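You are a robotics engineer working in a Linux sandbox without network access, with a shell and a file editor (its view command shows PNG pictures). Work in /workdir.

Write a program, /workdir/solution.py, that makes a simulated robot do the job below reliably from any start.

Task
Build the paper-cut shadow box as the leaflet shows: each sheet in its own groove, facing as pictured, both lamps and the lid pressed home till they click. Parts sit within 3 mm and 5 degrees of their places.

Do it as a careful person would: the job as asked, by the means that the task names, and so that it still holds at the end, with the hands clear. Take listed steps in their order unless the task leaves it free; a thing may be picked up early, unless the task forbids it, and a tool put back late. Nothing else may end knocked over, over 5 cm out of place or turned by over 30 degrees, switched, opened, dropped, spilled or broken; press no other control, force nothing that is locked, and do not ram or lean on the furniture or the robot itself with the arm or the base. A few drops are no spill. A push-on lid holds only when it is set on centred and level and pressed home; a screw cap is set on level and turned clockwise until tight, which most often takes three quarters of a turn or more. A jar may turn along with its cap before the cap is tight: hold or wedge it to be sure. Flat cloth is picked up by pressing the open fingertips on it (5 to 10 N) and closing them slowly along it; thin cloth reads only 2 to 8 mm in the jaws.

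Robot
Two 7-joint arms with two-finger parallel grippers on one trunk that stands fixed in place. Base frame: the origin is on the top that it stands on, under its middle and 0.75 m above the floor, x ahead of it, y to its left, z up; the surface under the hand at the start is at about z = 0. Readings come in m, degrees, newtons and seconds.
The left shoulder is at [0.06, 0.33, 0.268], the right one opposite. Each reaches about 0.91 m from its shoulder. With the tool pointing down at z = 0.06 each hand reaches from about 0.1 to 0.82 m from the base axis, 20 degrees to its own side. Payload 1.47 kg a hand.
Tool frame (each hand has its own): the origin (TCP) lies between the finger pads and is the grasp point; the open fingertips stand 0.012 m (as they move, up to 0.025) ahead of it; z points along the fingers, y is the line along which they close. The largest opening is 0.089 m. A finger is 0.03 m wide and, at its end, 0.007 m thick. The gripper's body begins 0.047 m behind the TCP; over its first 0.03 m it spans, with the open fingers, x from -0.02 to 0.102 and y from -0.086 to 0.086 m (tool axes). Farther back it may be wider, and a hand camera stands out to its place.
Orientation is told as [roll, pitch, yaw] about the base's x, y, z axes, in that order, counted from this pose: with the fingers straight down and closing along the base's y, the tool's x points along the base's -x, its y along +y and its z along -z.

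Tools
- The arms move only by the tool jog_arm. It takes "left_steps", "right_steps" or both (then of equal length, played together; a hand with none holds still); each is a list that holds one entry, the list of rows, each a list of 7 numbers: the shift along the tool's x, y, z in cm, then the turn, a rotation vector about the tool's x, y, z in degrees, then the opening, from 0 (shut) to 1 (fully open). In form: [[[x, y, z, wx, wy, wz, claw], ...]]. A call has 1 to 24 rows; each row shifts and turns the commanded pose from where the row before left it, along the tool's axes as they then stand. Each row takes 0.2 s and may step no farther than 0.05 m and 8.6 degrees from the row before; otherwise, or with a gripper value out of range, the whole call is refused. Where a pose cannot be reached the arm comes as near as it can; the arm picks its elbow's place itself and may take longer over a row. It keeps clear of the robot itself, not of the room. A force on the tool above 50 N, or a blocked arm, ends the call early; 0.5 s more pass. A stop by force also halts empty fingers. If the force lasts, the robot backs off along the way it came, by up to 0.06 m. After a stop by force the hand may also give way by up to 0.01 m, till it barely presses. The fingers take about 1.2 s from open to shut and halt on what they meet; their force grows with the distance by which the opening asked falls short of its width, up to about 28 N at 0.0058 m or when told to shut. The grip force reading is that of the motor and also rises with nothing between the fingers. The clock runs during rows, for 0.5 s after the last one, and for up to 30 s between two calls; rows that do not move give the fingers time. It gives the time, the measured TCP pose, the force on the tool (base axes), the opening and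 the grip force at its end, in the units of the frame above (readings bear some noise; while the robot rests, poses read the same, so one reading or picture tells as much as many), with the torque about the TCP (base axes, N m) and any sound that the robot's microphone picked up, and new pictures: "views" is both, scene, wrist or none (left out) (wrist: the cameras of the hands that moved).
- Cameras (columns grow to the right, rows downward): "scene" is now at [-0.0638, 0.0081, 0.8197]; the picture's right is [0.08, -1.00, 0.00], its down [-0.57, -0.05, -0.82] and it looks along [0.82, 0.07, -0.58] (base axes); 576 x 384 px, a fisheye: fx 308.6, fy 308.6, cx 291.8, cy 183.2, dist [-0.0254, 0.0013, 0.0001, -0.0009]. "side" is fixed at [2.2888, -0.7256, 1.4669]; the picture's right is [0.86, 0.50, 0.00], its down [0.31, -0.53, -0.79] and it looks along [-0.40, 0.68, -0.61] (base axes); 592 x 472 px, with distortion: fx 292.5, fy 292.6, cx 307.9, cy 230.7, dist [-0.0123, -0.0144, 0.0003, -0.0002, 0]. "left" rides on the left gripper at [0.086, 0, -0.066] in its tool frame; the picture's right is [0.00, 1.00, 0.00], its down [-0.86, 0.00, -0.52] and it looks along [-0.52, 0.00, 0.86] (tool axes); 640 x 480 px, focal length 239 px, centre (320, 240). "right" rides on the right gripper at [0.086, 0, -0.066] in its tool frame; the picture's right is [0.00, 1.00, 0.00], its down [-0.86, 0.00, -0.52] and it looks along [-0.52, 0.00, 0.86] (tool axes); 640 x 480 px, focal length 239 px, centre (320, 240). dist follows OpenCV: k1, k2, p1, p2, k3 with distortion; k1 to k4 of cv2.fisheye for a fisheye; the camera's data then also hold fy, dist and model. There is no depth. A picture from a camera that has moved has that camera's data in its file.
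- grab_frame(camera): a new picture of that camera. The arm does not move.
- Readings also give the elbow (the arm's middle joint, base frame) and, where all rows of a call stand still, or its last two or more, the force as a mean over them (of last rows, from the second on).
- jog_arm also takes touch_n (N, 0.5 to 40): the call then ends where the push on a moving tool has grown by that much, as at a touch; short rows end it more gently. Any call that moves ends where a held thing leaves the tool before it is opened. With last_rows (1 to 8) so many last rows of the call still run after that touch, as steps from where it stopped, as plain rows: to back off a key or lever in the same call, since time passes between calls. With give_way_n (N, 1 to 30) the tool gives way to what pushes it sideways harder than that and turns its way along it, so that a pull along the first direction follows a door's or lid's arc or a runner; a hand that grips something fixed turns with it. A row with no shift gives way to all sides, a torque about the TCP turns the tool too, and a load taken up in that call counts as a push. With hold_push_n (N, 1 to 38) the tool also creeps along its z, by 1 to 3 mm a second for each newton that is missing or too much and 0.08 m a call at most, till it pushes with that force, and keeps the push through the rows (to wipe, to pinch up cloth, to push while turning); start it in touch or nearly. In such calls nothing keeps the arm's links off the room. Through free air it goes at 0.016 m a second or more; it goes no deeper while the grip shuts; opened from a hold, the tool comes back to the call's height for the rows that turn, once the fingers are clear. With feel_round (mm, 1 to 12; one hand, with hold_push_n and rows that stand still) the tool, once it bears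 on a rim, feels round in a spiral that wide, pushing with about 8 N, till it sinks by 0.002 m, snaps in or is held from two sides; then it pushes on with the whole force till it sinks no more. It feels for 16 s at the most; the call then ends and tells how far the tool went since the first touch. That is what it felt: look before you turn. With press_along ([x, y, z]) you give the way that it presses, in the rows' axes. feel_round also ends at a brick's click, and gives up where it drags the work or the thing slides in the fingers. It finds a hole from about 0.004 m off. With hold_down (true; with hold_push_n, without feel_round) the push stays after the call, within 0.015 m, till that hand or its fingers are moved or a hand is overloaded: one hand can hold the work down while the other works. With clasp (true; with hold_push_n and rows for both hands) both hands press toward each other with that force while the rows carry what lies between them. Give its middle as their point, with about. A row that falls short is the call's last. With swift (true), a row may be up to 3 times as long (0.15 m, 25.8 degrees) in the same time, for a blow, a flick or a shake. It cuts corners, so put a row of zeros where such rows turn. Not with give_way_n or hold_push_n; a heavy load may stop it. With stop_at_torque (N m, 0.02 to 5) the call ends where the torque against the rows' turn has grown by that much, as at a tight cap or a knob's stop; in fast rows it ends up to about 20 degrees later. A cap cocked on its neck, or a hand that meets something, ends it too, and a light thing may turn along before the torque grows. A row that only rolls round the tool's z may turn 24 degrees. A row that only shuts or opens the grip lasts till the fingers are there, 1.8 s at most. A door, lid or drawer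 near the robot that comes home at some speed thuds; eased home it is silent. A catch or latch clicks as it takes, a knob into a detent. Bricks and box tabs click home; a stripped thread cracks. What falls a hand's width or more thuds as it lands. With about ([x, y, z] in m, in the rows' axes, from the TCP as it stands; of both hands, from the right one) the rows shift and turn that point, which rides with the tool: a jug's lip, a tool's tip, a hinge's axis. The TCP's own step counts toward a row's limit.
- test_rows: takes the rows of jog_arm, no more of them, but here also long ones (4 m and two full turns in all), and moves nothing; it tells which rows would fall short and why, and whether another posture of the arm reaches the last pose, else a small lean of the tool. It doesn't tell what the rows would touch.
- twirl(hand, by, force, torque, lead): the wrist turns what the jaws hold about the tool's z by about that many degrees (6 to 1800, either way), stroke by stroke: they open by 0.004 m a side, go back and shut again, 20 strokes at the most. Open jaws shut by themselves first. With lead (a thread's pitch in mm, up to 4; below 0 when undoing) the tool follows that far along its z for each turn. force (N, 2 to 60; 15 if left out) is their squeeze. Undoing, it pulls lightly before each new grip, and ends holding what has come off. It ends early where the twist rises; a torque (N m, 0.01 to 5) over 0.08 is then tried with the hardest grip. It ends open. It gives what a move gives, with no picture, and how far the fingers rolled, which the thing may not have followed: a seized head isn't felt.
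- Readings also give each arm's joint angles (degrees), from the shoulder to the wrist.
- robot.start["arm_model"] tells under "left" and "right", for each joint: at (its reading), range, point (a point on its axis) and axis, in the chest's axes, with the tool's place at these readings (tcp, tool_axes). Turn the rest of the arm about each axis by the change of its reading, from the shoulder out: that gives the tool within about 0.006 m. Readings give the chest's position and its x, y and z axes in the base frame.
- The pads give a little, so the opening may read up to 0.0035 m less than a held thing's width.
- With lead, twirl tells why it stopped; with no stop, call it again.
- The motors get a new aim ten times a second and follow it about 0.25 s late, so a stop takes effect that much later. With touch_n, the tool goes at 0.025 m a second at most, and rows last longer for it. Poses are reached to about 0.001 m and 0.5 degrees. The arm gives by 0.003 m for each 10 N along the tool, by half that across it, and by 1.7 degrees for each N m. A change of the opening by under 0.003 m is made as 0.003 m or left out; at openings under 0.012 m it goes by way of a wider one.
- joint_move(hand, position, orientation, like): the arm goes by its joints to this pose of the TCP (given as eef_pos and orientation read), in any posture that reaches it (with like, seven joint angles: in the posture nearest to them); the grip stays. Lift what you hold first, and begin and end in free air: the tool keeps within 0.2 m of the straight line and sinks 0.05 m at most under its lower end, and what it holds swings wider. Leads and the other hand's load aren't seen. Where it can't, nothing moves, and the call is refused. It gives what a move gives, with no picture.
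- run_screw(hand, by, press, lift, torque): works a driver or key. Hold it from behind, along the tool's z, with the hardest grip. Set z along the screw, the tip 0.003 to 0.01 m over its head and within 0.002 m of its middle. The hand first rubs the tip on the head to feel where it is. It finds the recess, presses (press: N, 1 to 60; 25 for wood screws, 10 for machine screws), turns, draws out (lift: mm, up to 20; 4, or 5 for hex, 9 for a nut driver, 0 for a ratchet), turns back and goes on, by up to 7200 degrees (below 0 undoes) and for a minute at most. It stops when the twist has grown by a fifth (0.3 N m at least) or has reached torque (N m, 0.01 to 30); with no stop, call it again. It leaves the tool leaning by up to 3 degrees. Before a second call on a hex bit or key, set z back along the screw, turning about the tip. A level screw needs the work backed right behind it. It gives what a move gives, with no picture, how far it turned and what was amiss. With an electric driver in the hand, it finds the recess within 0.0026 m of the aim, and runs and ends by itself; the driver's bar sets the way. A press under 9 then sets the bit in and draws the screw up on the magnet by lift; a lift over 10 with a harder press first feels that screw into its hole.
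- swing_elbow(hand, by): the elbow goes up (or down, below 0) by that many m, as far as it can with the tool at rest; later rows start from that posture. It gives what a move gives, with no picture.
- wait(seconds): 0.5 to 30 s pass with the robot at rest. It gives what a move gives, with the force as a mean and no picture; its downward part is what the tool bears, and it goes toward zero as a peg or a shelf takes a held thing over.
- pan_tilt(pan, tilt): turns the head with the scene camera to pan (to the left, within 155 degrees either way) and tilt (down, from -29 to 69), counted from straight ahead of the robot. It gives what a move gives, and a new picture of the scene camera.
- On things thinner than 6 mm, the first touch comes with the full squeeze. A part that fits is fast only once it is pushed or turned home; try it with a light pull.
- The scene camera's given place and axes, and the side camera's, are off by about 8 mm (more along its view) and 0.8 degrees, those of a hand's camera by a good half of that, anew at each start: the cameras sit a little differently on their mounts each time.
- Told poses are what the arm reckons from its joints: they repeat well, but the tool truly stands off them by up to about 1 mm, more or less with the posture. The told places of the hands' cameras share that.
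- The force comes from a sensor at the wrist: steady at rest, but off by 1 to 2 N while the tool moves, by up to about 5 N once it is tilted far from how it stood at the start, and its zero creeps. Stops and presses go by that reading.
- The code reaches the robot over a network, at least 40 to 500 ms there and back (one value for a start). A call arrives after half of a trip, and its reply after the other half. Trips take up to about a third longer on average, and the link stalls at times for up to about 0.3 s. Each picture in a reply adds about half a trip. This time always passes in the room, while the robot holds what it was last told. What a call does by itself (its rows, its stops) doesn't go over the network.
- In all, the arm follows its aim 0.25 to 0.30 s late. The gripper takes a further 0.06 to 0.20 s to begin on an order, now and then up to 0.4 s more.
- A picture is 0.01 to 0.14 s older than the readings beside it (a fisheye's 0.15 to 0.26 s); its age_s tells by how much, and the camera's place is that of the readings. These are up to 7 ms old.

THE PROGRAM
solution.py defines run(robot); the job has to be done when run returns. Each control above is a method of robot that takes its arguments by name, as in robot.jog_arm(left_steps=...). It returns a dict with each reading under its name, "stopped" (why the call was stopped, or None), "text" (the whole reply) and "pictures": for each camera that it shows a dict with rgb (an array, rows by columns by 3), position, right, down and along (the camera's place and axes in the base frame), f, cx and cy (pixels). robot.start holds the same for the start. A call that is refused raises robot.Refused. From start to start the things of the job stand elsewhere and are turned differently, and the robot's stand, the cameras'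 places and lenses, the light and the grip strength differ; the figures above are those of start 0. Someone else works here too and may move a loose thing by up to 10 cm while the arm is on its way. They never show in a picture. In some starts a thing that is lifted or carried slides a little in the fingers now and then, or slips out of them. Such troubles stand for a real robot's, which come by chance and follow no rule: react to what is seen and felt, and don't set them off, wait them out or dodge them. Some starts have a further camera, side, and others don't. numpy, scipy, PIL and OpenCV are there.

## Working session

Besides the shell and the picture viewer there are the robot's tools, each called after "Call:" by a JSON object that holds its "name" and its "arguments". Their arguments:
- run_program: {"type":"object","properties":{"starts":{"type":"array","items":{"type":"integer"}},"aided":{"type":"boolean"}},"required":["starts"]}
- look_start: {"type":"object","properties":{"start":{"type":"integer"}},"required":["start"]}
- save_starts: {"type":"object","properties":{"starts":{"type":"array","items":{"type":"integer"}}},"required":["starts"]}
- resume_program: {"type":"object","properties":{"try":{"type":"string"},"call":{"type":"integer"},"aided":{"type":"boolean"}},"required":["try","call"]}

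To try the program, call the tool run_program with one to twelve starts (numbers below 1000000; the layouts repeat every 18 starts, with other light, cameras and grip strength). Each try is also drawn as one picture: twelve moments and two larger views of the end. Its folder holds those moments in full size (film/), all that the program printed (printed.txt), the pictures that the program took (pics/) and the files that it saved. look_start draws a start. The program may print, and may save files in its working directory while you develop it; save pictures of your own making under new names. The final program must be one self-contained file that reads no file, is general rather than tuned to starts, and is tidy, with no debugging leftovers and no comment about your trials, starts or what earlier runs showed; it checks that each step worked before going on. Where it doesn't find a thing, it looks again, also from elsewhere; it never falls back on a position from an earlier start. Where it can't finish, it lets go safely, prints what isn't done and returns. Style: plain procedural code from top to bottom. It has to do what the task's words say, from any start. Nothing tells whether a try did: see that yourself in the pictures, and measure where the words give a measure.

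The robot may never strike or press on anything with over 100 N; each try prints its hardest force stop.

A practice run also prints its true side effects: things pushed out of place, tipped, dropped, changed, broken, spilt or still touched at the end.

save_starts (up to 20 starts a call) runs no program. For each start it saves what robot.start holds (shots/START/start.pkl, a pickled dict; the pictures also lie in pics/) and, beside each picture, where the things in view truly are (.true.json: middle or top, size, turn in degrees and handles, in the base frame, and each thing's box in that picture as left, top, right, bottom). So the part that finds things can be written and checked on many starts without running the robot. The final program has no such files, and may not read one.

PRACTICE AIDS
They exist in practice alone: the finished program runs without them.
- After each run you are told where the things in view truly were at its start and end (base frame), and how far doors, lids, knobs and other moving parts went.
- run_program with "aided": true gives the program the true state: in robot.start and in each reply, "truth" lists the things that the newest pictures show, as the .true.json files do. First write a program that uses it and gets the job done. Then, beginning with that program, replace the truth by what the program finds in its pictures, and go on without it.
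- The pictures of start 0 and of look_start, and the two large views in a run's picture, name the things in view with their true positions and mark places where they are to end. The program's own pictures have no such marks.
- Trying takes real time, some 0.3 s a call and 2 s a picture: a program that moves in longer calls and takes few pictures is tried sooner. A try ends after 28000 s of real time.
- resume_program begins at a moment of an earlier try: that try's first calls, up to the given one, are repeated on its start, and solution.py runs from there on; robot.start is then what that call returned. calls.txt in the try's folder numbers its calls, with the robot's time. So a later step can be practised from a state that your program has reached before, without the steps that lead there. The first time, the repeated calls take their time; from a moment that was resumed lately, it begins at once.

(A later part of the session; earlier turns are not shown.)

View /workdir/view/scene0.jpg

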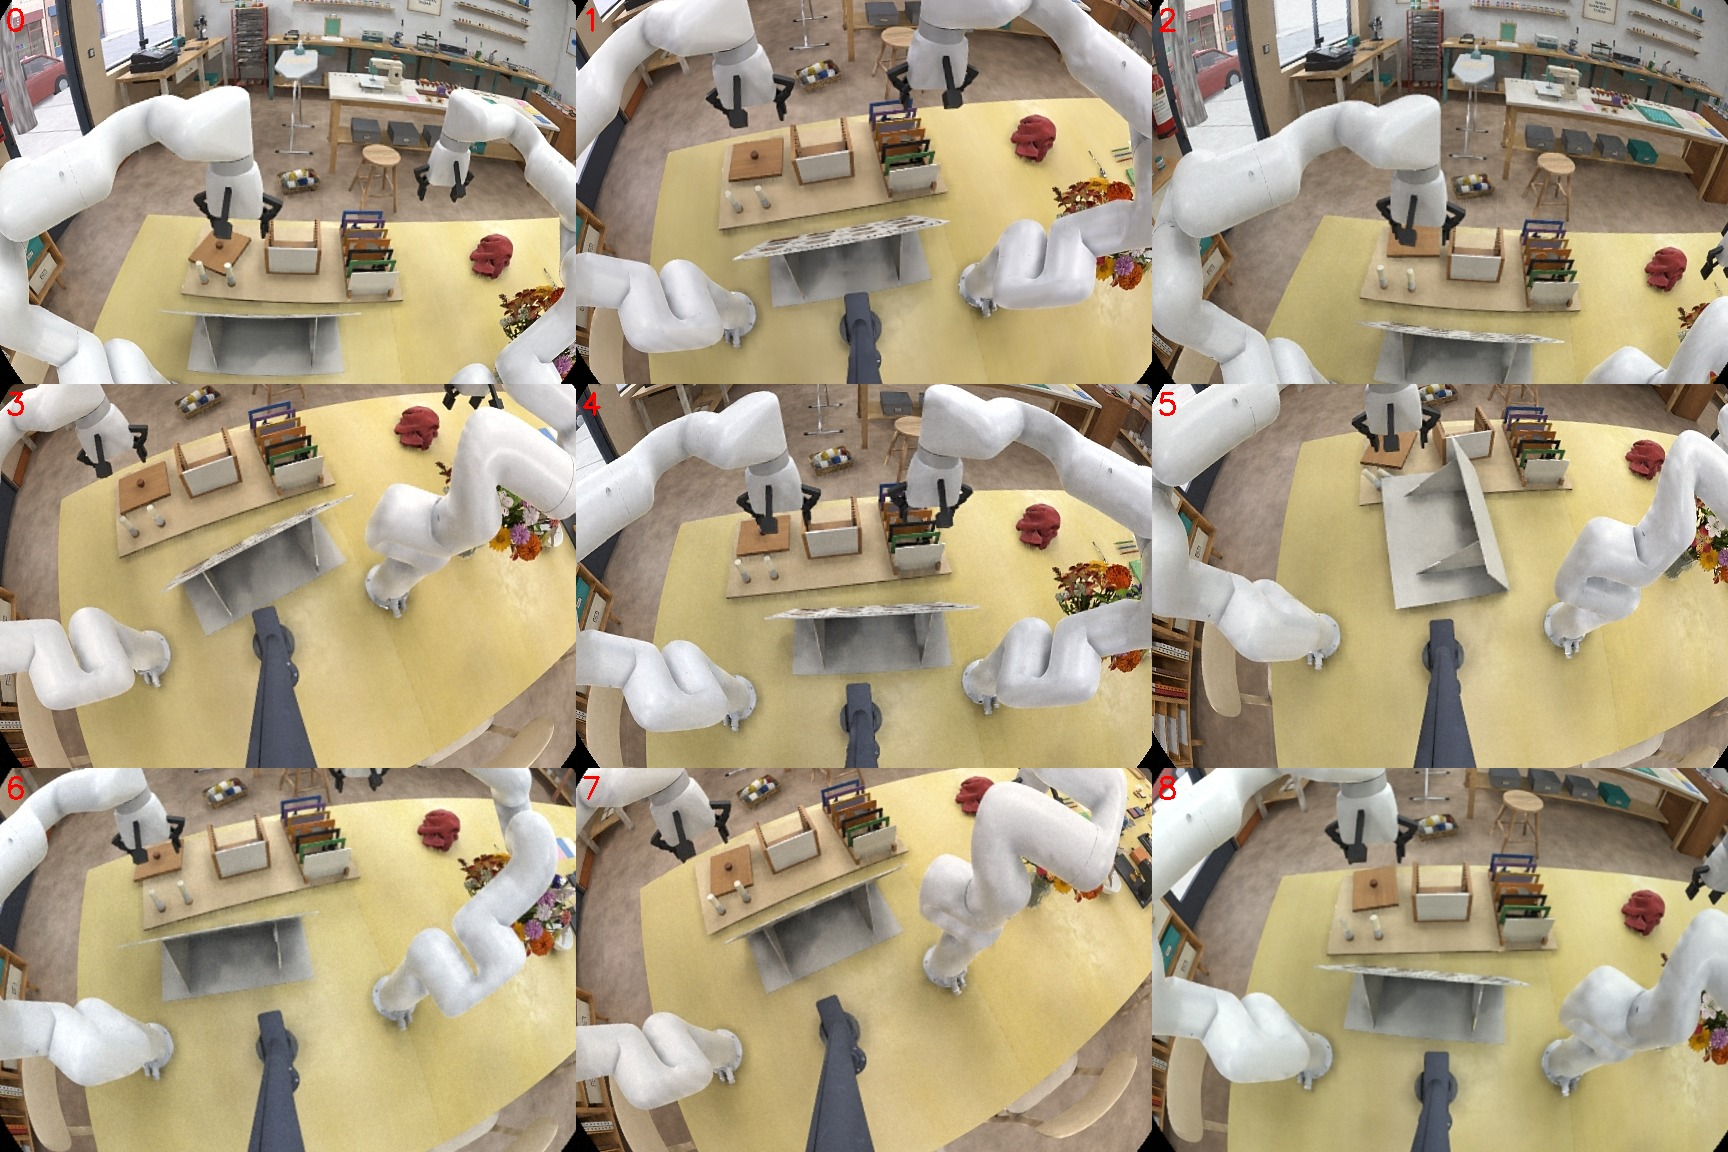

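View /workdir/view/left0.jpg

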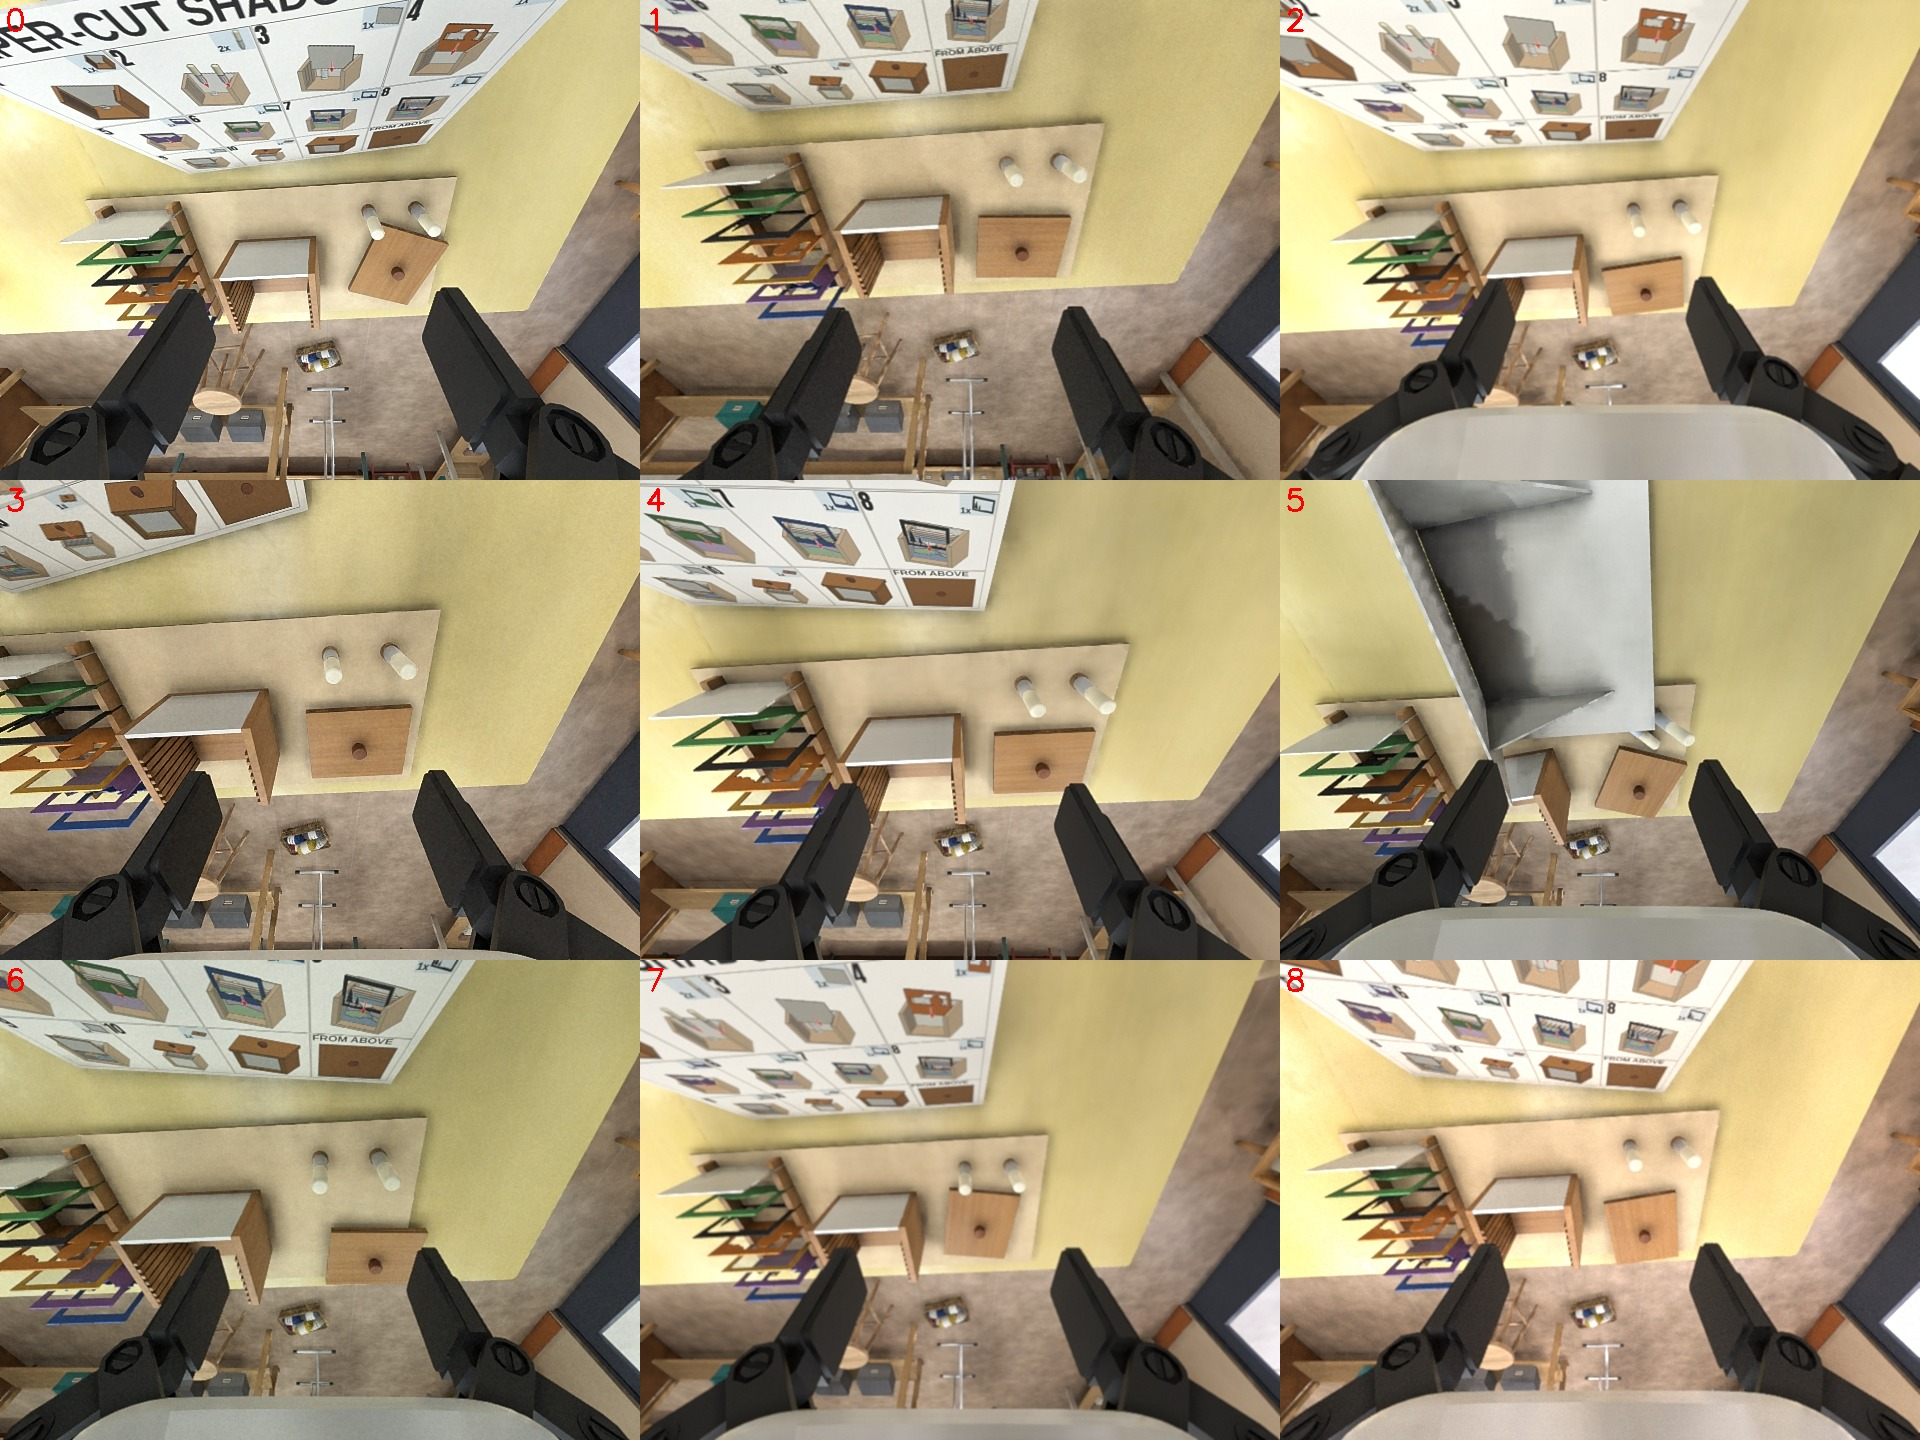

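```bash
cd /workdir; mkdir -p dev; cat > dev/kin.py <<'EOF'
import numpy as np, pickle
from scipy.spatial.transform import Rotation as Rot
R0=np.diag([-1.,1,-1])
def rot(rpy): return Rot.from_euler('xyz',rpy,degrees=True).as_matrix()@R0
def load(s): return pickle.load(open(f'/workdir/shots/{s}/start.pkl','rb'))
def fk(m,q,chest=np.array([0,0,.268])):
    T=np.eye(4); pts=[]; axs=[]
    for i in range(7):
        a=np.array(m['axis'][i]);a/=np.linalg.norm(a);p=np.array(m['point'][i])
        pts.append(T[:3,:3]@p+T[:3,3]+chest); axs.append(T[:3,:3]@a)
        R=Rot.from_rotvec(a*np.radians(q[i]-m['at'][i])).as_matrix()
        A=np.eye(4);A[:3,:3]=R;A[:3,3]=p-R@p
        T=T@A
    return T[:3,:3]@np.array(m['tcp'])+T[:3,3]+chest, T[:3,:3]@np.array(m['tool_axes']).T, np.array(pts), np.array(axs)
EOF
python3 -c "
import sys; sys.path.insert(0,'dev')
from kin import *
np.set_printoptions(precision=4,suppress=True)
for s in range(18):
    d=load(s)
    for h in ['left','right']:
        p=np.array(d[h+'_eef_pos']);R=rot(d[h+'_orientation']);c=d['pictures'][h]
        print(s,h,R.T@(c['position']-p),R.T@c['along'],R.T@c['right'],c['f'],c['cx'],c['cy'],d[h+'_joint angles'],d[h+'_elbow'])
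d=load(0)
for h in ['left','right']:
    print(fk(d['arm_model'][h],[0]*7))
"
```

```text
0 left [ 0.0856 -0.0001 -0.0664] [-0.5178 -0.0002  0.8555] [-0.0009  1.     -0.0003] 239.1 320.0 240.0 [53.1, -23.1, -16.2, 112.8, -6.1, 89.3, -142.0] [0.0299, 0.394, 0.5569]
0 right [ 0.0863 -0.0002 -0.0665] [-0.5172 -0.0014  0.8559] [-0.001   1.      0.0009] 239.1 320.0 240.0 [108.0, -36.1, -80.2, 90.5, -35.7, 95.2, -153.7] [0.1601, -0.4711, 0.51]
1 left [ 0.0867 -0.0004 -0.0663] [-0.5171 -0.0003  0.8559] [0.0001 1.     0.0005] 239.1 320.0 240.0 [62.5, -26.1, -23.3, 113.6, -10.0, 90.6, -138.7] [0.0391, 0.415, 0.5519]
1 right [ 0.0871  0.0002 -0.0665] [-0.5168 -0.0003  0.8561] [0.     1.     0.0003] 239.1 320.0 240.0 [60.8, -32.0, -22.6, 116.1, -11.8, 93.8, -139.5] [0.022, -0.439, 0.5421]
2 left [ 0.0868 -0.     -0.0664] [-0.517  -0.0008  0.856 ] [-0.0012  1.      0.0003] 239.1 320.0 240.0 [50.6, -19.0, -13.2, 111.2, -4.3, 87.3, -141.6] [0.0391, 0.3743, 0.562]
2 right [ 0.0865  0.0006 -0.0663] [-0.5176 -0.0016  0.8556] [-0.001   1.      0.0012] 239.1 320.0 240.0 [-44.8, -15.1, -2.3, 112.7, -0.6, 82.3, 133.0] [0.041, -0.3129, 0.5649]
3 left [ 0.0861  0.0002 -0.0666] [-0.5176  0.0009  0.8556] [-0.0004  1.     -0.0013] 239.1 320.0 240.0 [70.8, -30.4, -40.8, 122.4, -19.5, 82.1, -143.1] [0.0549, 0.449, 0.5411]
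3 right [ 0.0863 -0.0001 -0.0661] [-0.5179  0.0008  0.8555] [-0.0006  1.     -0.0011] 239.1 320.0 240.0 [-35.6, -15.1, -5.8, 112.5, -1.5, 82.5, 139.0] [0.0359, -0.319, 0.565]
4 left [ 0.0859  0.0005 -0.0662] [-0.5157 -0.0011  0.8568] [-0.0004  1.      0.0009] 239.1 320.0 240.0 [52.3, -23.1, -16.1, 123.4, -6.4, 78.8, -141.3] [0.0299, 0.3929, 0.557]
4 right [ 0.0858 -0.0001 -0.0665] [-0.5155 -0.001   0.8569] [0.     1.     0.0012] 239.1 320.0 240.0 [61.4, -31.0, -24.5, 127.0, -12.5, 82.0, -138.1] [0.0271, -0.4371, 0.5439]
5 left [ 0.086  -0.0005 -0.0666] [-0.5178 -0.0015  0.8555] [-0.0013  1.      0.001 ] 239.1 320.0 240.0 [36.7, -12.0, 1.8, 112.2, 0.4, 79.8, -141.6] [0.0511, 0.334, 0.5661]
5 right [ 0.0871 -0.0003 -0.0665] [-0.5178 -0.0012  0.8555] [-0.0006  1.      0.001 ] 239.1 320.0 240.0 [-20.8, 9.4, -38.7, 89.5, 5.9, 83.1, 120.1] [0.1311, -0.3918, 0.5501]
6 left [ 0.0857  0.0001 -0.0668] [-0.5155 -0.0014  0.8569] [-0.0012  1.      0.0009] 239.1 320.0 240.0 [37.6, -16.9, -13.5, 121.7, -4.0, 74.8, -154.3] [0.0389, 0.362, 0.5631]
6 right [ 0.0858 -0.     -0.0662] [-0.5166 -0.0022  0.8562] [-0.0015  1.      0.0018] 239.1 320.0 240.0 [105.5, -40.0, -80.6, 100.0, -39.4, 88.3, -150.9] [0.1581, -0.4911, 0.498]
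7 left [ 0.0863 -0.0001 -0.0664] [-0.5174  0.0002  0.8557] [-0.0008  1.     -0.0007] 239.1 320.0 240.0 [64.2, -21.2, -23.8, 109.3, -8.4, 90.2, -138.1] [0.0521, 0.394, 0.5587]
7 right [ 0.0861 -0.0006 -0.0664] [-0.5167  0.0012  0.8562] [-0.0002  1.     -0.0014] 239.1 320.0 240.0 [-55.8, -15.3, 2.8, 118.4, 0.8, 76.8, 126.7] [0.047, -0.306, 0.5641]
8 left [ 0.0859  0.0003 -0.0666] [-0.5165  0.0026  0.8563] [ 0.0022  1.     -0.0018] 239.1 320.0 240.0 [40.1, -19.9, -5.5, 111.3, -1.9, 88.6, -145.0] [0.0239, 0.366, 0.5611]
8 right [ 0.0857 -0.0004 -0.0662] [-0.5165  0.002   0.8562] [ 0.0015  1.     -0.0014] 239.1 320.0 240.0 [-38.5, -13.9, -7.9, 104.3, -1.9, 89.5, 133.9] [0.04, -0.323, 0.565]
9 left [ 0.0861  0.0003 -0.0664] [-0.517   0.0018  0.856 ] [ 0.0024  1.     -0.0006] 239.1 320.0 240.0 [62.5, -28.4, -24.4, 122.5, -11.4, 83.8, -138.0] [0.034, 0.4261, 0.548]
9 right [ 0.0859 -0.0006 -0.0663] [-0.5163  0.0022  0.8564] [ 0.0026  1.     -0.001 ] 239.1 320.0 240.0 [61.3, -29.4, -23.5, 122.0, -11.3, 85.5, -138.7] [0.029, -0.4299, 0.547]
10 left [ 0.086  -0.     -0.0665] [-0.5178  0.0003  0.8555] [-0.0009  1.     -0.0008] 239.1 320.0 240.0 [64.4, -28.8, -24.6, 113.6, -11.6, 93.0, -138.0] [0.037, 0.429, 0.5481]
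10 right [ 0.0835 -0.0007 -0.0621] [-0.5176  0.0009  0.8557] [-0.0003  1.     -0.0012] 239.1 320.0 240.0 [-44.5, 7.2, 1.9, 96.6, -0.3, 76.0, 137.4] [0.1251, -0.3912, 0.552]
11 left [ 0.0862 -0.0007 -0.0665] [-0.5157  0.0014  0.8568] [ 0.0007  1.     -0.0012] 239.1 320.0 240.0 [59.5, -21.4, -20.7, 116.4, -7.4, 83.7, -139.1] [0.0449, 0.392, 0.559]
11 right [ 0.0867 -0.0007 -0.0665] [-0.5163  0.0004  0.8564] [ 0.      1.     -0.0003] 239.1 320.0 240.0 [73.5, -43.8, -43.3, 129.8, -28.6, 85.7, -138.6] [0.0451, -0.508, 0.506]
12 left [ 0.0869 -0.     -0.0666] [-0.5171 -0.0009  0.8559] [0.0001 1.     0.0011] 239.1 320.0 240.0 [65.3, -24.4, -26.0, 121.8, -10.6, 80.5, -136.9] [0.048, 0.4111, 0.5541]
12 right [ 0.0868  0.0003 -0.0661] [-0.5179 -0.0005  0.8554] [0.0002 1.     0.0008] 239.1 320.0 240.0 [65.5, -24.9, -37.6, 123.6, -15.3, 77.1, -145.8] [0.0538, -0.421, 0.551]
13 left [ 0.0864  0.0006 -0.0664] [-0.5178  0.0006  0.8556] [-0.0002  1.     -0.0008] 239.1 320.0 240.0 [89.6, -33.5, -64.3, 116.1, -30.2, 81.3, -145.4] [0.1061, 0.473, 0.5252]
13 right [ 0.0859  0.0004 -0.0664] [-0.5177 -0.0006  0.8555] [-0.0007  1.      0.0003] 239.1 320.0 240.0 [56.8, -31.5, -45.3, 125.6, -22.4, 78.5, -159.3] [0.0252, -0.452, 0.5371]
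14 left [ 0.0864  0.0006 -0.0664] [-0.5172 -0.0022  0.8559] [-0.0025  1.      0.001 ] 239.1 320.0 240.0 [43.8, -15.8, 3.7, 104.9, 1.0, 90.8, -132.6] [0.0371, 0.348, 0.564]
14 right [ 0.0861  0.0003 -0.0665] [-0.5165 -0.0017  0.8563] [-0.0031  1.      0.0002] 239.1 320.0 240.0 [108.1, -36.3, -80.2, 90.6, -35.8, 95.3, -153.6] [0.161, -0.4721, 0.509]
15 left [ 0.0862 -0.0007 -0.0664] [-0.5189  0.0004  0.8549] [-0.0002  1.     -0.0007] 239.1 320.0 240.0 [48.8, -16.3, -10.7, 116.9, -3.1, 79.2, -141.0] [0.046, 0.3609, 0.5641]
15 right [ 0.0865 -0.0002 -0.0663] [-0.5187 -0.0001  0.8549] [-0.0003  1.     -0.    ] 239.1 320.0 240.0 [61.7, -36.8, -24.9, 127.2, -14.6, 87.1, -138.0] [0.0151, -0.461, 0.5311]
16 left [ 0.0868  0.0001 -0.0662] [-0.517   0.0005  0.856 ] [ 0.0001  1.     -0.0006] 239.1 320.0 240.0 [61.5, -27.9, -23.8, 122.4, -10.8, 83.6, -138.4] [0.0329, 0.423, 0.5489]
16 right [ 0.0864  0.0005 -0.0664] [-0.5175  0.0011  0.8557] [ 0.0006  1.     -0.001 ] 239.1 320.0 240.0 [-56.0, -15.2, 7.2, 113.4, 1.9, 81.7, 130.9] [0.0502, -0.3038, 0.5639]
17 left [ 0.0867  0.0008 -0.0667] [-0.5166 -0.0006  0.8562] [-0.0003  1.      0.0005] 239.1 320.0 240.0 [55.3, -25.2, -19.1, 125.2, -8.2, 79.0, -140.5] [0.0291, 0.4061, 0.554]
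17 right [ 0.0862  0.0003 -0.0664] [-0.5175  0.      0.8556] [0.0004 1.     0.0001] 239.1 320.0 240.0 [102.7, -26.6, -86.1, 98.6, -26.7, 83.9, -160.0] [0.1389, -0.4429, 0.5319]
(array([-0.041 ,  0.33  ,  1.1502]), array([[-1.    , -0.    , -0.0001],
       [ 0.    , -1.    , -0.    ],
       [-0.0001, -0.    ,  1.    ]]), array([[ 0.06  ,  0.33  ,  0.268 ],
       [ 0.06  ,  0.33  ,  0.268 ],
       [ 0.06  ,  0.33  ,  0.561 ],
       [ 0.1125,  0.33  ,  0.561 ],
       [ 0.035 ,  0.33  ,  0.9035],
       [ 0.035 ,  0.33  ,  0.9035],
       [-0.041 ,  0.33  ,  1.0004]]), array([[ 0.    ,  0.    , -1.    ],
       [-0.0001,  1.    ,  0.    ],
       [ 0.    ,  0.    , -1.    ],
       [ 0.    ,  1.    ,  0.    ],
       [-0.    ,  0.0001, -1.    ],
       [-0.    ,  1.    ,  0.    ],
       [ 0.0001,  0.    , -1.    ]]))
(array([-0.041 , -0.3301,  1.1503]), array([[-1.    ,  0.    ,  0.    ],
       [-0.    , -1.    , -0.0002],
       [ 0.    , -0.0002,  1.    ]]), array([[ 0.06  , -0.33  ,  0.268 ],
       [ 0.06  , -0.33  ,  0.268 ],
       [ 0.06  , -0.33  ,  0.5611],
       [ 0.1125, -0.33  ,  0.561 ],
       [ 0.035 , -0.3299,  0.9035],
       [ 0.035 , -0.3299,  0.9035],
       [-0.041 , -0.33  ,  1.0005]]), array([[ 0.    ,  0.    ,  1.    ],
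       [ 0.    ,  1.    ,  0.    ],
       [ 0.    , -0.    ,  1.    ],
       [-0.0001,  1.    ,  0.0001],
       [-0.0001, -0.    ,  1.    ],
       [-0.    ,  1.    ,  0.0001],
       [ 0.    , -0.0002,  1.    ]]))
```

```bash
cd /workdir; cat > dev/base.py <<'EOF'
import numpy as np, pickle, cv2
from scipy.spatial.transform import Rotation as Rot
R0=np.diag([-1.,1,-1])
np.set_printoptions(precision=4,suppress=True,linewidth=200)
def rot(rpy): return Rot.from_euler('xyz',rpy,degrees=True).as_matrix()@R0
S={}
def init(robot):
    S['robot']=robot; S['r']=robot.start; S['n']=0
    S['claw']={h:min(1,robot.start[h+'_opening']/0.0887) for h in('left','right')}
def pose(h):
    r=S['r']; return np.array(r[h+'_eef_pos']),rot(r[h+'_orientation'])
def rows_to(p0,Ra,p1,Rb,claw,step=0.04,turn=8):
    rv=Rot.from_matrix(Ra.T@Rb).as_rotvec()
    n=int(max(1,np.ceil(np.linalg.norm(p1-p0)/step),np.ceil(np.degrees(np.linalg.norm(rv))/turn)))
    rows=[];R=Ra
    for i in range(n):
        rows.append([*(R.T@(p1-p0)/n*100),*np.degrees(rv/n),claw])
        R=R@Rot.from_rotvec(rv/n).as_matrix()
    return [[float(x) for x in r] for r in rows]
def brief(h,tag=''):
    r=S['r']
    print(tag,'t',r['clock'],r[h+'_eef_pos'],r[h+'_orientation'],'F',r[h+'_ft_force'],'T',r[h+'_wrist_torque'],'op',r[h+'_opening'],r[h+'_grasp_force'],'q',r[h+'_joint angles'],'stop',r['stopped'],r.get('sound'))
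def go(h,p,rpy,claw=None,step=0.04,**kw):
    p0,Ra=pose(h)
    if claw is not None: S['claw'][h]=claw
    Rb=rot(rpy) if np.shape(rpy)==(3,) else rpy
    rows=rows_to(p0,Ra,np.array(p,float),Rb,S['claw'][h],step)
    for i in range(0,len(rows),24):
        S['r']=S['robot'].jog_arm(**{h+'_steps':[rows[i:i+24]]},**kw)
        if S['r']['stopped']: break
    brief(h,f'go {h} {np.round(p,4)} {np.round(rpy,1) if np.shape(rpy)==(3,) else ""} ->')
    return S['r']
def snap(h,name):
    r=S['robot'].grab_frame(camera=h)
    pic=r['pictures'][h]
    pickle.dump({'pic':pic,'r':{k:v for k,v in S['r'].items() if k!='pictures'},'truth':r.get('truth')},open(f'x_{name}.pkl','wb'))
    cv2.imwrite(f'x_{name}.png',pic['rgb'][:,:,::-1])
    return r
EOF
cat dev/base.py > solution.py; cat >> solution.py <<'EOF'
def run(robot):
    init(robot)
    r=snap('left','a'); print(r['text']); print(list(r))
    go('right',[0.4,-0.4,0.35],[0,0,0])
    go('left',[0.5,0.1,0.33],[0,0,0]); print(S['r']['text'])
    go('left',[0.48,0.05,0.28],[0,50,0]); snap('left','leaf0')
    go('left',[0.44,0.06,0.25],[0,70,0]); snap('left','leaf1')
    go('left',[0.44,-0.06,0.25],[0,70,0]); snap('left','leaf2')
    go('left',[0.44,0.06,0.30],[0,40,0]);
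    go('left',[0.56,0.05,0.30],[0,0,0]); snap('left','f0')
    go('left',[0.64,0.05,0.22],[0,0,0]); snap('left','f1')
    go('left',[0.62,0.05,0.20],[0,30,0]); snap('left','f2')
    go('left',[0.68,0.05,0.20],[0,50,0]); snap('left','f3')
    go('left',[0.56,0.05,0.20],[0,0,0]); snap('left','f4')
    go('left',[0.56,0.05,0.20],[0,0,-87]); snap('left','f5')
    go('left',[0.56,0.05,0.165],[0,0,-87]); snap('left','f6')
    go('left',[0.56,0.25,0.2],[0,0,0]); snap('left','lid')
    go('left',[0.45,0.28,0.15],[0,0,0]); snap('left','lamps')
    go('right',[0.45,-0.2,0.2],[0,0,0]); snap('right','r0')
    go('right',[0.55,-0.2,0.2],[0,0,0]); snap('right','r1')
    go('right',[0.55,-0.2,0.2],[0,0,93]); snap('right','r2')
    go('right',[0.55,-0.28,0.2],[0,0,93]); snap('right','r3')
EOF
```

```text
(no output)
```

Call:
{"name": "run_program", "arguments": {"starts": [4], "aided": true}}

```text
start 4: the program ran to its end; ended at 37 s after 36 calls; force stops 0; side effects: none; picture: runs/002_start4/film.png
truly, at the start (base frame, m): grooved frame middle [0.56, 0.051, 0.074], turned 93.0 degrees; gold-edged pane middle [0.609, -0.187, 0.067], turned 93.0 degrees; black fir cutout middle [0.519, -0.192, 0.067], turned 93.0 degrees; blue boat cutout middle [0.699, -0.182, 0.067], turned 93.0 degrees; green hill cutout middle [0.474, -0.195, 0.067], turned 93.0 degrees; purple mountain cutout middle [0.654, -0.184, 0.067], turned 93.0 degrees; orange sunset cutout middle [0.564, -0.19, 0.067], turned 93.0 degrees; white diffuser middle [0.429, -0.197, 0.067], turned 93.0 degrees; battery lamp middle [0.429, 0.233, 0.061], turned 93.0 degrees; battery lamp middle [0.424, 0.323, 0.061], turned 93.0 degrees; oak lid middle [0.596, 0.288, 0.031], turned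 93.0 degrees; leaflet middle [0.22, -0.043, 0.133], turned 89.0 degrees; shadow box board middle [0.55, 0.05, 0.021], turned 93.0 degrees
truly, at the end (base frame, m): grooved frame middle [0.56, 0.051, 0.074], turned 93.0 degrees; gold-edged pane middle [0.609, -0.187, 0.067], turned 93.0 degrees; black fir cutout middle [0.519, -0.192, 0.067], turned 93.0 degrees; blue boat cutout middle [0.699, -0.182, 0.067], turned 93.0 degrees; green hill cutout middle [0.474, -0.195, 0.067], turned 93.0 degrees; purple mountain cutout middle [0.654, -0.184, 0.067], turned 93.0 degrees; orange sunset cutout middle [0.564, -0.19, 0.067], turned 93.0 degrees; white diffuser middle [0.429, -0.197, 0.067], turned 93.0 degrees; battery lamp middle [0.429, 0.233, 0.061], turned 93.0 degrees; battery lamp middle [0.424, 0.323, 0.061], turned 93.0 degrees; oak lid middle [0.596, 0.288, 0.031], turned 93.0 degrees; shadow box board middle [0.55, 0.05, 0.021], turned 93.0 degrees; leaflet middle [0.227, -0.045, 0.133], turned 91.0 degrees
-> t 15.6 [0.6287, 0.0503, 0.21] [0.0, 14.9, -0.1] F [-0.3, -0.1, 0.5] T [0.02, -0.06, -0.01] op 0.0888 0.0 q [25.4, 61.7, -8.2, 23.6, 13.1, 108.6, -156.7] stop None None
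go left [0.68 0.05 0.2 ] [ 0 50  0] -> t 16.8 [0.6287, 0.0504, 0.2098] [0.0, 15.0, 0.0] F [-0.2, 0.1, 0.1] T [-0.01, -0.04, 0.01] op 0.0888 0.0 q [25.4, 61.8, -8.2, 23.6, 13.1, 108.7, -156.7] stop None None
go left [0.56 0.05 0.2 ] [0 0 0] -> t 18.6 [0.5603, 0.0496, 0.201] [-0.3, -0.1, 0.1] F [0.1, -0.1, 0.3] T [0.02, 0.01, 0.0] op 0.0888 0.0 q [37.4, 21.2, -9.8, 94.2, 4.2, 64.8, -153.4] stop None None
go left [0.56 0.05 0.2 ] [  0   0 -87] -> t 22.1 [0.5595, 0.0494, 0.1994] [0.0, 0.2, -64.3] F [0.1, -0.1, 0.0] T [0.01, 0.01, 0.0] op 0.0888 0.1 q [-21.2, 84.1, 110.8, 88.2, -84.3, 111.1, -175.1] stop None None
go left [0.56  0.05  0.165] [  0   0 -87] -> t 23.9 [0.5602, 0.05, 0.1981] [0.0, 0.3, -64.8] F [0.0, 0.4, 0.1] T [-0.07, 0.0, 0.0] op 0.0888 0.0 q [-19.3, 88.5, 115.2, 88.1, -89.2, 115.5, -175.6] stop None None
go left [0.56 0.25 0.2 ] [0 0 0] -> t 26.6 [0.5592, 0.2506, 0.1997] [-0.4, -0.2, 0.4] F [0.2, 0.3, 0.3] T [-0.03, 0.02, 0.0] op 0.0888 0.0 q [-48.0, 94.8, 120.1, 105.0, -86.7, 119.9, -123.0] stop None None
go left [0.45 0.28 0.15] [0 0 0] -> t 28.4 [0.4497, 0.2807, 0.15] [0.4, 0.0, -0.1] F [0.4, 0.2, 0.2] T [-0.01, 0.05, 0.0] op 0.0888 0.0 q [-69.0, 99.1, 114.7, 132.1, -80.1, 114.7, -116.9] stop None None
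go right [ 0.45 -0.2   0.2 ] [0 0 0] -> t 30.7 [0.4495, -0.1999, 0.1995] [-0.3, 0.2, 0.0] F [-0.1, 0.2, 0.0] T [-0.02, -0.01, -0.01] op 0.0888 0.0 q [68.1, -13.5, -47.1, 131.4, -11.8, 58.8, -152.0] stop None None
go right [ 0.55 -0.2   0.2 ] [0 0 0] -> t 32.4 [0.5508, -0.1999, 0.201] [0.3, -0.3, 0.0] F [0.0, -0.1, -0.3] T [0.01, 0.0, 0.0] op 0.0888 0.1 q [65.9, 14.0, -55.1, 111.1, 13.4, 61.1, -174.9] stop None None
go right [ 0.55 -0.2   0.2 ] [ 0  0 93] -> t 35.1 [0.5499, -0.2014, 0.2042] [-0.7, -0.3, 45.5] F [0.0, -0.4, 0.1] T [0.05, 0.0, -0.02] op 0.0888 0.0 q [-55.6, 49.7, 92.5, 107.9, -51.3, 80.1, -175.7] stop stopped in row 8 (right hand): the arm was blocked (upper arm on something outside); the commanded pose is now the measured one None
go right [ 0.55 -0.28  0.2 ] [ 0  0 93] -> t 36.4 [0.5501, -0.202, 0.2042] [-1.1, 0.0, 46.4] F [0.0, -0.6, 0.0] T [0.07, 0.01, -0.01] op 0.0888 0.0 q [-55.3, 51.3, 93.4, 107.7, -53.1, 81.7, -175.5] stop stopped in row 2 (right hand): the arm was blocked (upper arm on something outside); the commanded pose is now the measured one None
```

```bash
cd /workdir; ls runs/002_start4 runs/002_start4/*/ ; cat runs/002_start4/printed.txt; cat runs/002_start4/calls.txt | cut -c1-200 | head -20
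```

```text
runs/002_start4:
calls.txt
film
film.png
pics
printed.txt
solution.py
x_a.pkl
x_a.png
x_f0.pkl
x_f0.png
x_f1.pkl
x_f1.png
x_f2.pkl
x_f2.png
x_f3.pkl
x_f3.png
x_f4.pkl
x_f4.png
x_f5.pkl
x_f5.png
x_f6.pkl
x_f6.png
x_lamps.pkl
x_lamps.png
x_leaf0.pkl
x_leaf0.png
x_leaf1.pkl
x_leaf1.png
x_leaf2.pkl
x_leaf2.png
x_lid.pkl
x_lid.png
x_r0.pkl
x_r0.png
x_r1.pkl
x_r1.png
x_r2.pkl
x_r2.png
x_r3.pkl
x_r3.png

runs/002_start4/film/:
00_0s.png
01_6s.png
02_6s.png
03_12s.png
04_19s.png
05_19s.png
06_24s.png
07_24s.png
08_31s.png
09_36s.png
10_36s.png
11_37s.png

runs/002_start4/pics/:
000_left.json
000_left.png
000_right.json
000_right.png
000_scene.json
000_scene.png
000_side.json
000_side.png
001_left.json
001_left.png
006_left.json
006_left.png
008_left.json
008_left.png
010_left.json
010_left.png
014_left.json
014_left.png
016_left.json
016_left.png
018_left.json
018_left.png
020_left.json
020_left.png
023_left.json
023_left.png
025_left.json
025_left.png
028_left.json
028_left.png
030_left.json
030_left.png
032_left.json
032_left.png
035_right.json
035_right.png
037_right.json
037_right.png
039_right.json
039_right.png
042_right.json
042_right.png
taken
['stopped', 'text', 'taken', 'truth', 'pictures']
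go right [ 0.4  -0.4   0.35] [0 0 0] -> t 2.3 [0.3999, -0.4007, 0.3503] [0.1, 0.1, 0.1] F [-0.1, 0.3, -0.1] T [-0.05, -0.02, -0.01] op 0.0888 0.0 q [52.4, -40.4, -43.5, 119.4, -26.4, 92.1, -164.5] stop None None
go left [0.5  0.1  0.33] [0 0 0] -> t 3.8 [0.5005, 0.1002, 0.3295] [0.1, 0.1, 0.0] F [0.1, -0.1, 0.5] T [0.03, 0.02, -0.01] op 0.0888 0.1 q [49.3, 3.8, -22.7, 96.0, 1.5, 80.5, -153.6] stop None None
clock: 3.8
left_eef_pos: [0.5005, 0.1002, 0.3295]
left_orientation: [0.1, 0.1, 0.0]
left_ft_force: [0.1, -0.1, 0.5]
left_wrist_torque: [0.03, 0.02, -0.01]
left_opening: 0.0888
left_grasp_force: 0.1
left_joint angles: [49.3, 3.8, -22.7, 96.0, 1.5, 80.5, -153.6]
left_elbow: [0.1202, 0.292, 0.557]
right_eef_pos: [0.4, -0.4001, 0.3501]
right_orientation: [-0.1, 0.0, 0.0]
right_ft_force: [-0.2, -0.1, -0.1]
right_wrist_torque: [0.0, -0.02, -0.01]
right_opening: 0.0888
right_grasp_force: 0.0
right_joint angles: [52.4, -40.3, -43.3, 119.5, -26.4, 92.0, -164.3]
right_elbow: [-0.0089, -0.479, 0.516]
left joints allow a turn about the tool's z of: [20.0, -330.0]
chest position: [0.0, -0.0, 0.2681]
chest axes: [[1.0, -0.0001, 0.0], [0.0001, 1.0, 0.0], [0.0, 0.0, 1.0]]
head pan, tilt: [-3.9, 55.4]
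go left [0.48 0.05 0.28] [ 0 50  0] -> t 6.0 [0.4809, 0.0526, 0.2818] [-0.3, 47.6, -0.4] F [-1.6, 0.1, 0.3] T [0.02, -0.24, 0.02] op 0.0888 0.0 q [24.3, 61.1, -10.3, 20.1, 34.3, 142.0, -145.6] stop None None
go left [0.44 0.06 0.25] [ 0 70  0] -> t 7.5 [0.4395, 0.06, 0.2512] [-0.4, 70.3, -0.3] F [-3.0, 0.3, 0.2] T [0.01, -0.23, 0.06] op 0.0888 0.1 q [22.6, 61.4, -5.9, 36.5, 39.5, 146.6, -143.8] stop None None
go left [ 0.44 -0.06  0.25] [ 0 70  0] -> t 8.7 [0.4394, 0.0378, 0.2507] [0.0, 69.9, 0.2] F [-2.7, 0.2, 0.2] T [0.0, -0.2, 0.05] op 0.0888 0.0 q [21.8, 71.1, -1.3, 20.0, 45.0, 150.0, -132.5] stop None None
go left [0.44 0.06 0.3 ] [ 0 40  0] -> t 10.4 [0.4404, 0.0611, 0.2976] [-0.1, 40.4, 0.4] F [-1.4, -0.3, -0.5] T [0.03, -0.15, -0.01] op 0.0888 0.0 q [35.3, 30.7, -15.3, 67.0, 23.9, 120.6, -155.0] stop None None
go left [0.56 0.05 0.3 ] [0 0 0] -> t 12.2 [0.5599, 0.0488, 0.3018] [0.0, -0.1, -0.2] F [-0.1, -0.2, 0.0] T [0.02, -0.01, 0.0] op 0.0888 0.0 q [43.0, 20.1, -17.4, 79.8, 5.9, 81.0, -154.5] stop None None
go left [0.64 0.05 0.22] [0 0 0] -> t 13.9 [0.64, 0.0495, 0.2197] [0.0, -0.1, -0.2] F [0.1, -0.4, 0.3] T [0.05, 0.0, 0.0] op 0.0888 0.0 q [35.6, 37.5, -15.6, 66.9, 9.6, 76.8, -159.2] stop None None
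go left [0.62 0.05 0.2 ] [ 0 30  0] -> t 15.6 [0.6287, 0.0503, 0.21] [0.0, 14.9, -0.1] F [-0.3, -0.1, 0.5] T [0.02, -0.06, -0.01] op 0.0888 0.0 q [25.4, 61.7, -8.2, 23.6, 13.1, 108.6, -156.7] stop None None
go left [0.68 0.05 0.2 ] [ 0 50  0] -> t 16.8 [0.6287, 0.0504, 0.2098] [0.0, 15.0, 0.0] F [-0.2, 0.1, 0.1] T [-0.01, -0.04, 0.01] op 0.0888 0.0 q [25.4, 61.8, -8.2, 23.6, 13.1, 108.7, -156.7] stop None None
go left [0.56 0.05 0.2 ] [0 0 0] -> t 18.6 [0.5603, 0.0496, 0.201] [-0.3, -0.1, 0.1] F [0.1, -0.1, 0.3] T [0.02, 0.01, 0.0] op 0.0888 0.0 q [37.4, 21.2, -9.8, 94.2, 4.2, 64.8, -153.4] stop None None
go left [0.56 0.05 0.2 ] [  0   0 -87] -> t 22.1 [0.5595, 0.0494, 0.1994] [0.0, 0.2, -64.3] F [0.1, -0.1, 0.0] T [0.01, 0.01, 0.0] op 0.0888 0.1 q [-21.2, 84.1, 110.8, 88.2, -84.3, 111.1, -175.1] stop None None
go left [0.56  0.05  0.165] [  0   0 -87] -> t 23.9 [0.5602, 0.05, 0.1981] [0.0, 0.3, -64.8] F [0.0, 0.4, 0.1] T [-0.07, 0.0, 0.0] op 0.0888 0.0 q [-19.3, 88.5, 115.2, 88.1, -89.2, 115.5, -175.6] stop None None
go left [0.56 0.25 0.2 ] [0 0 0] -> t 26.6 [0.5592, 0.2506, 0.1997] [-0.4, -0.2, 0.4] F [0.2, 0.3, 0.3] T [-0.03, 0.02, 0.0] op 0.0888 0.0 q [-48.0, 94.8, 120.1, 105.0, -86.7, 119.9, -123.0] stop None None
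go left [0.45 0.28 0.15] [0 0 0] -> t 28.4 [0.4497, 0.2807, 0.15] [0.4, 0.0, -0.1] F [0.4, 0.2, 0.2] T [-0.01, 0.05, 0.0] op 0.0888 0.0 q [-69.0, 99.1, 114.7, 132.1, -80.1, 114.7, -116.9] stop None None
go right [ 0.45 -0.2   0.2 ] [0 0 0] -> t 30.7 [0.4495, -0.1999, 0.1995] [-0.3, 0.2, 0.0] F [-0.1, 0.2, 0.0] T [-0.02, -0.01, -0.01] op 0.0888 0.0 q [68.1, -13.5, -47.1, 131.4, -11.8, 58.8, -152.0] stop None None
go right [ 0.55 -0.2   0.2 ] [0 0 0] -> t 32.4 [0.5508, -0.1999, 0.201] [0.3, -0.3, 0.0] F [0.0, -0.1, -0.3] T [0.01, 0.0, 0.0] op 0.0888 0.1 q [65.9, 14.0, -55.1, 111.1, 13.4, 61.1, -174.9] stop None None
go right [ 0.55 -0.2   0.2 ] [ 0  0 93] -> t 35.1 [0.5499, -0.2014, 0.2042] [-0.7, -0.3, 45.5] F [0.0, -0.4, 0.1] T [0.05, 0.0, -0.02] op 0.0888 0.0 q [-55.6, 49.7, 92.5, 107.9, -51.3, 80.1, -175.7] stop stopped in row 8 (right hand): the arm was blocked (upper arm on something outside); the commanded pose is now the measured one None
go right [ 0.55 -0.28  0.2 ] [ 0  0 93] -> t 36.4 [0.5501, -0.202, 0.2042] [-1.1, 0.0, 46.4] F [0.0, -0.6, 0.0] T [0.07, 0.01, -0.01] op 0.0888 0.0 q [-55.3, 51.3, 93.4, 107.7, -53.1, 81.7, -175.5] stop stopped in row 2 (right hand): the arm was blocked (upper arm on something outside); the commanded pose is now the measured one None
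1 0.1 s grab_frame
2 2.3 s jog_arm
3 3.8 s jog_arm
4 6.0 s jog_arm
5 6.1 s grab_frame
6 7.5 s jog_arm
7 7.6 s grab_frame
8 8.7 s jog_arm
9 8.8 s grab_frame
10 10.4 s jog_arm
11 12.2 s jog_arm
12 12.4 s grab_frame
13 13.9 s jog_arm
14 14.1 s grab_frame
15 15.6 s jog_arm
16 15.8 s grab_frame
17 16.8 s jog_arm
18 16.9 s grab_frame
19 18.6 s jog_arm
20 18.8 s grab_frame
```

View /workdir/runs/002_start4/film.png

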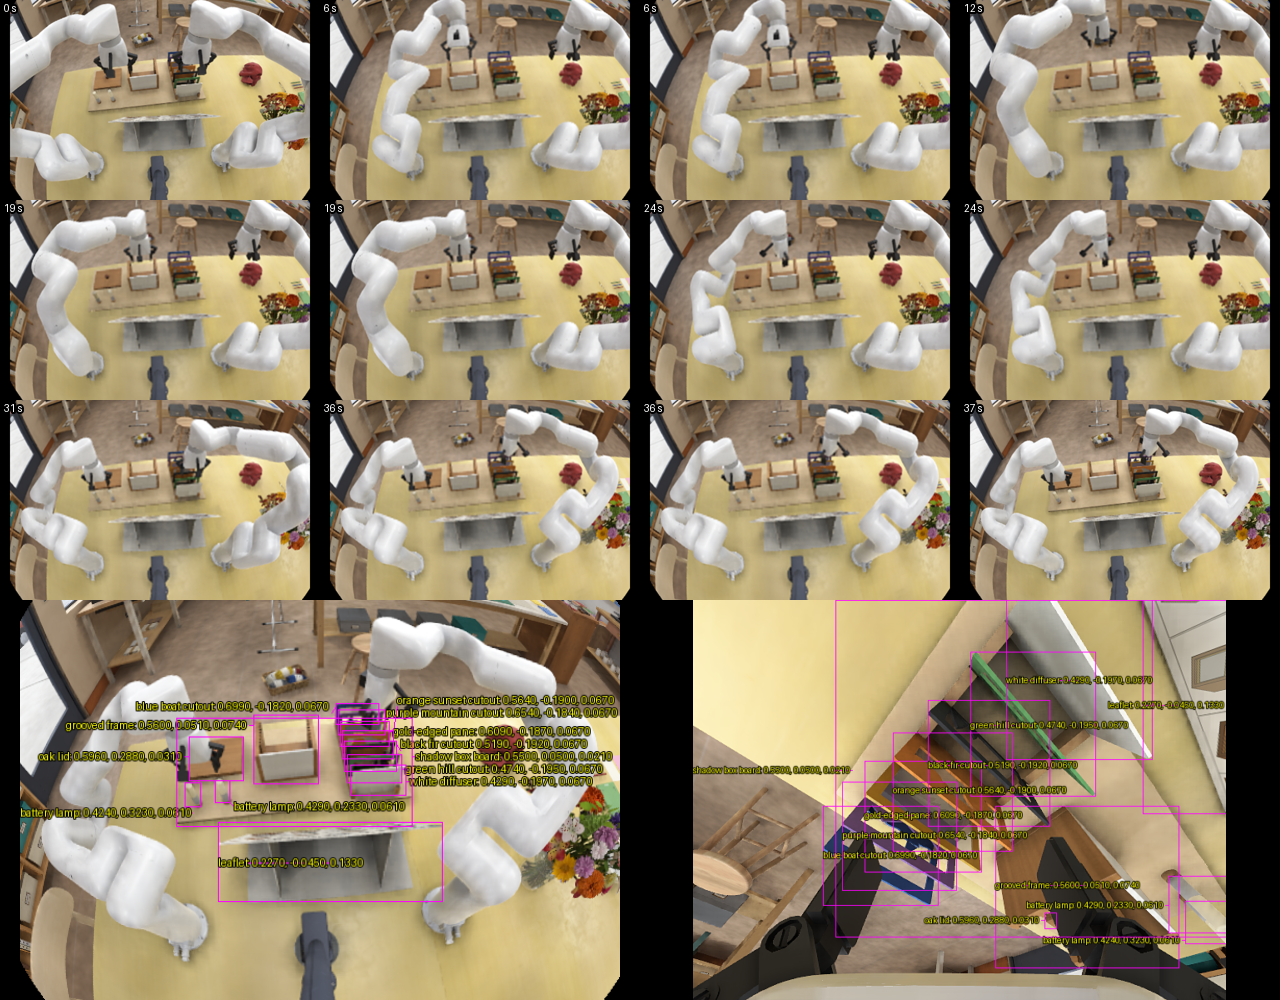

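```bash
cd /workdir; cat > dev/mont.py <<'EOF'
import sys,cv2,numpy as np
# usage: mont.py out cols scale files...
out=sys.argv[1];cols=int(sys.argv[2]);sc=float(sys.argv[3]);ims=[]
for f in sys.argv[4:]:
    im=cv2.imread(f); im=cv2.resize(im,None,fx=sc,fy=sc,interpolation=cv2.INTER_CUBIC if sc>1 else cv2.INTER_AREA)
    cv2.putText(im,f.split('/')[-1][:-4],(5,20),0,.6,(0,0,255),2); ims.append(im)
H=max(i.shape[0] for i in ims);W=max(i.shape[1] for i in ims)
ims=[cv2.copyMakeBorder(i,0,H-i.shape[0],0,W-i.shape[1],cv2.BORDER_CONSTANT) for i in ims]
while len(ims)%cols: ims.append(np.zeros_like(ims[0]))
cv2.imwrite(out,np.vstack([np.hstack(ims[i:i+cols]) for i in range(0,len(ims),cols)]),[1,93])
EOF
R=runs/002_start4; python3 dev/mont.py view/a.jpg 2 1.5 $R/x_leaf0.png $R/x_leaf1.png $R/x_leaf2.png $R/x_f0.png;  python3 dev/mont.py view/b.jpg 2 1.5 $R/x_f1.png $R/x_f2.png $R/x_f4.png $R/x_f5.png; python3 dev/mont.py view/c.jpg 2 1.5 $R/x_lid.png $R/x_lamps.png $R/x_r0.png $R/x_r1.png
```

```text
(no output)
```

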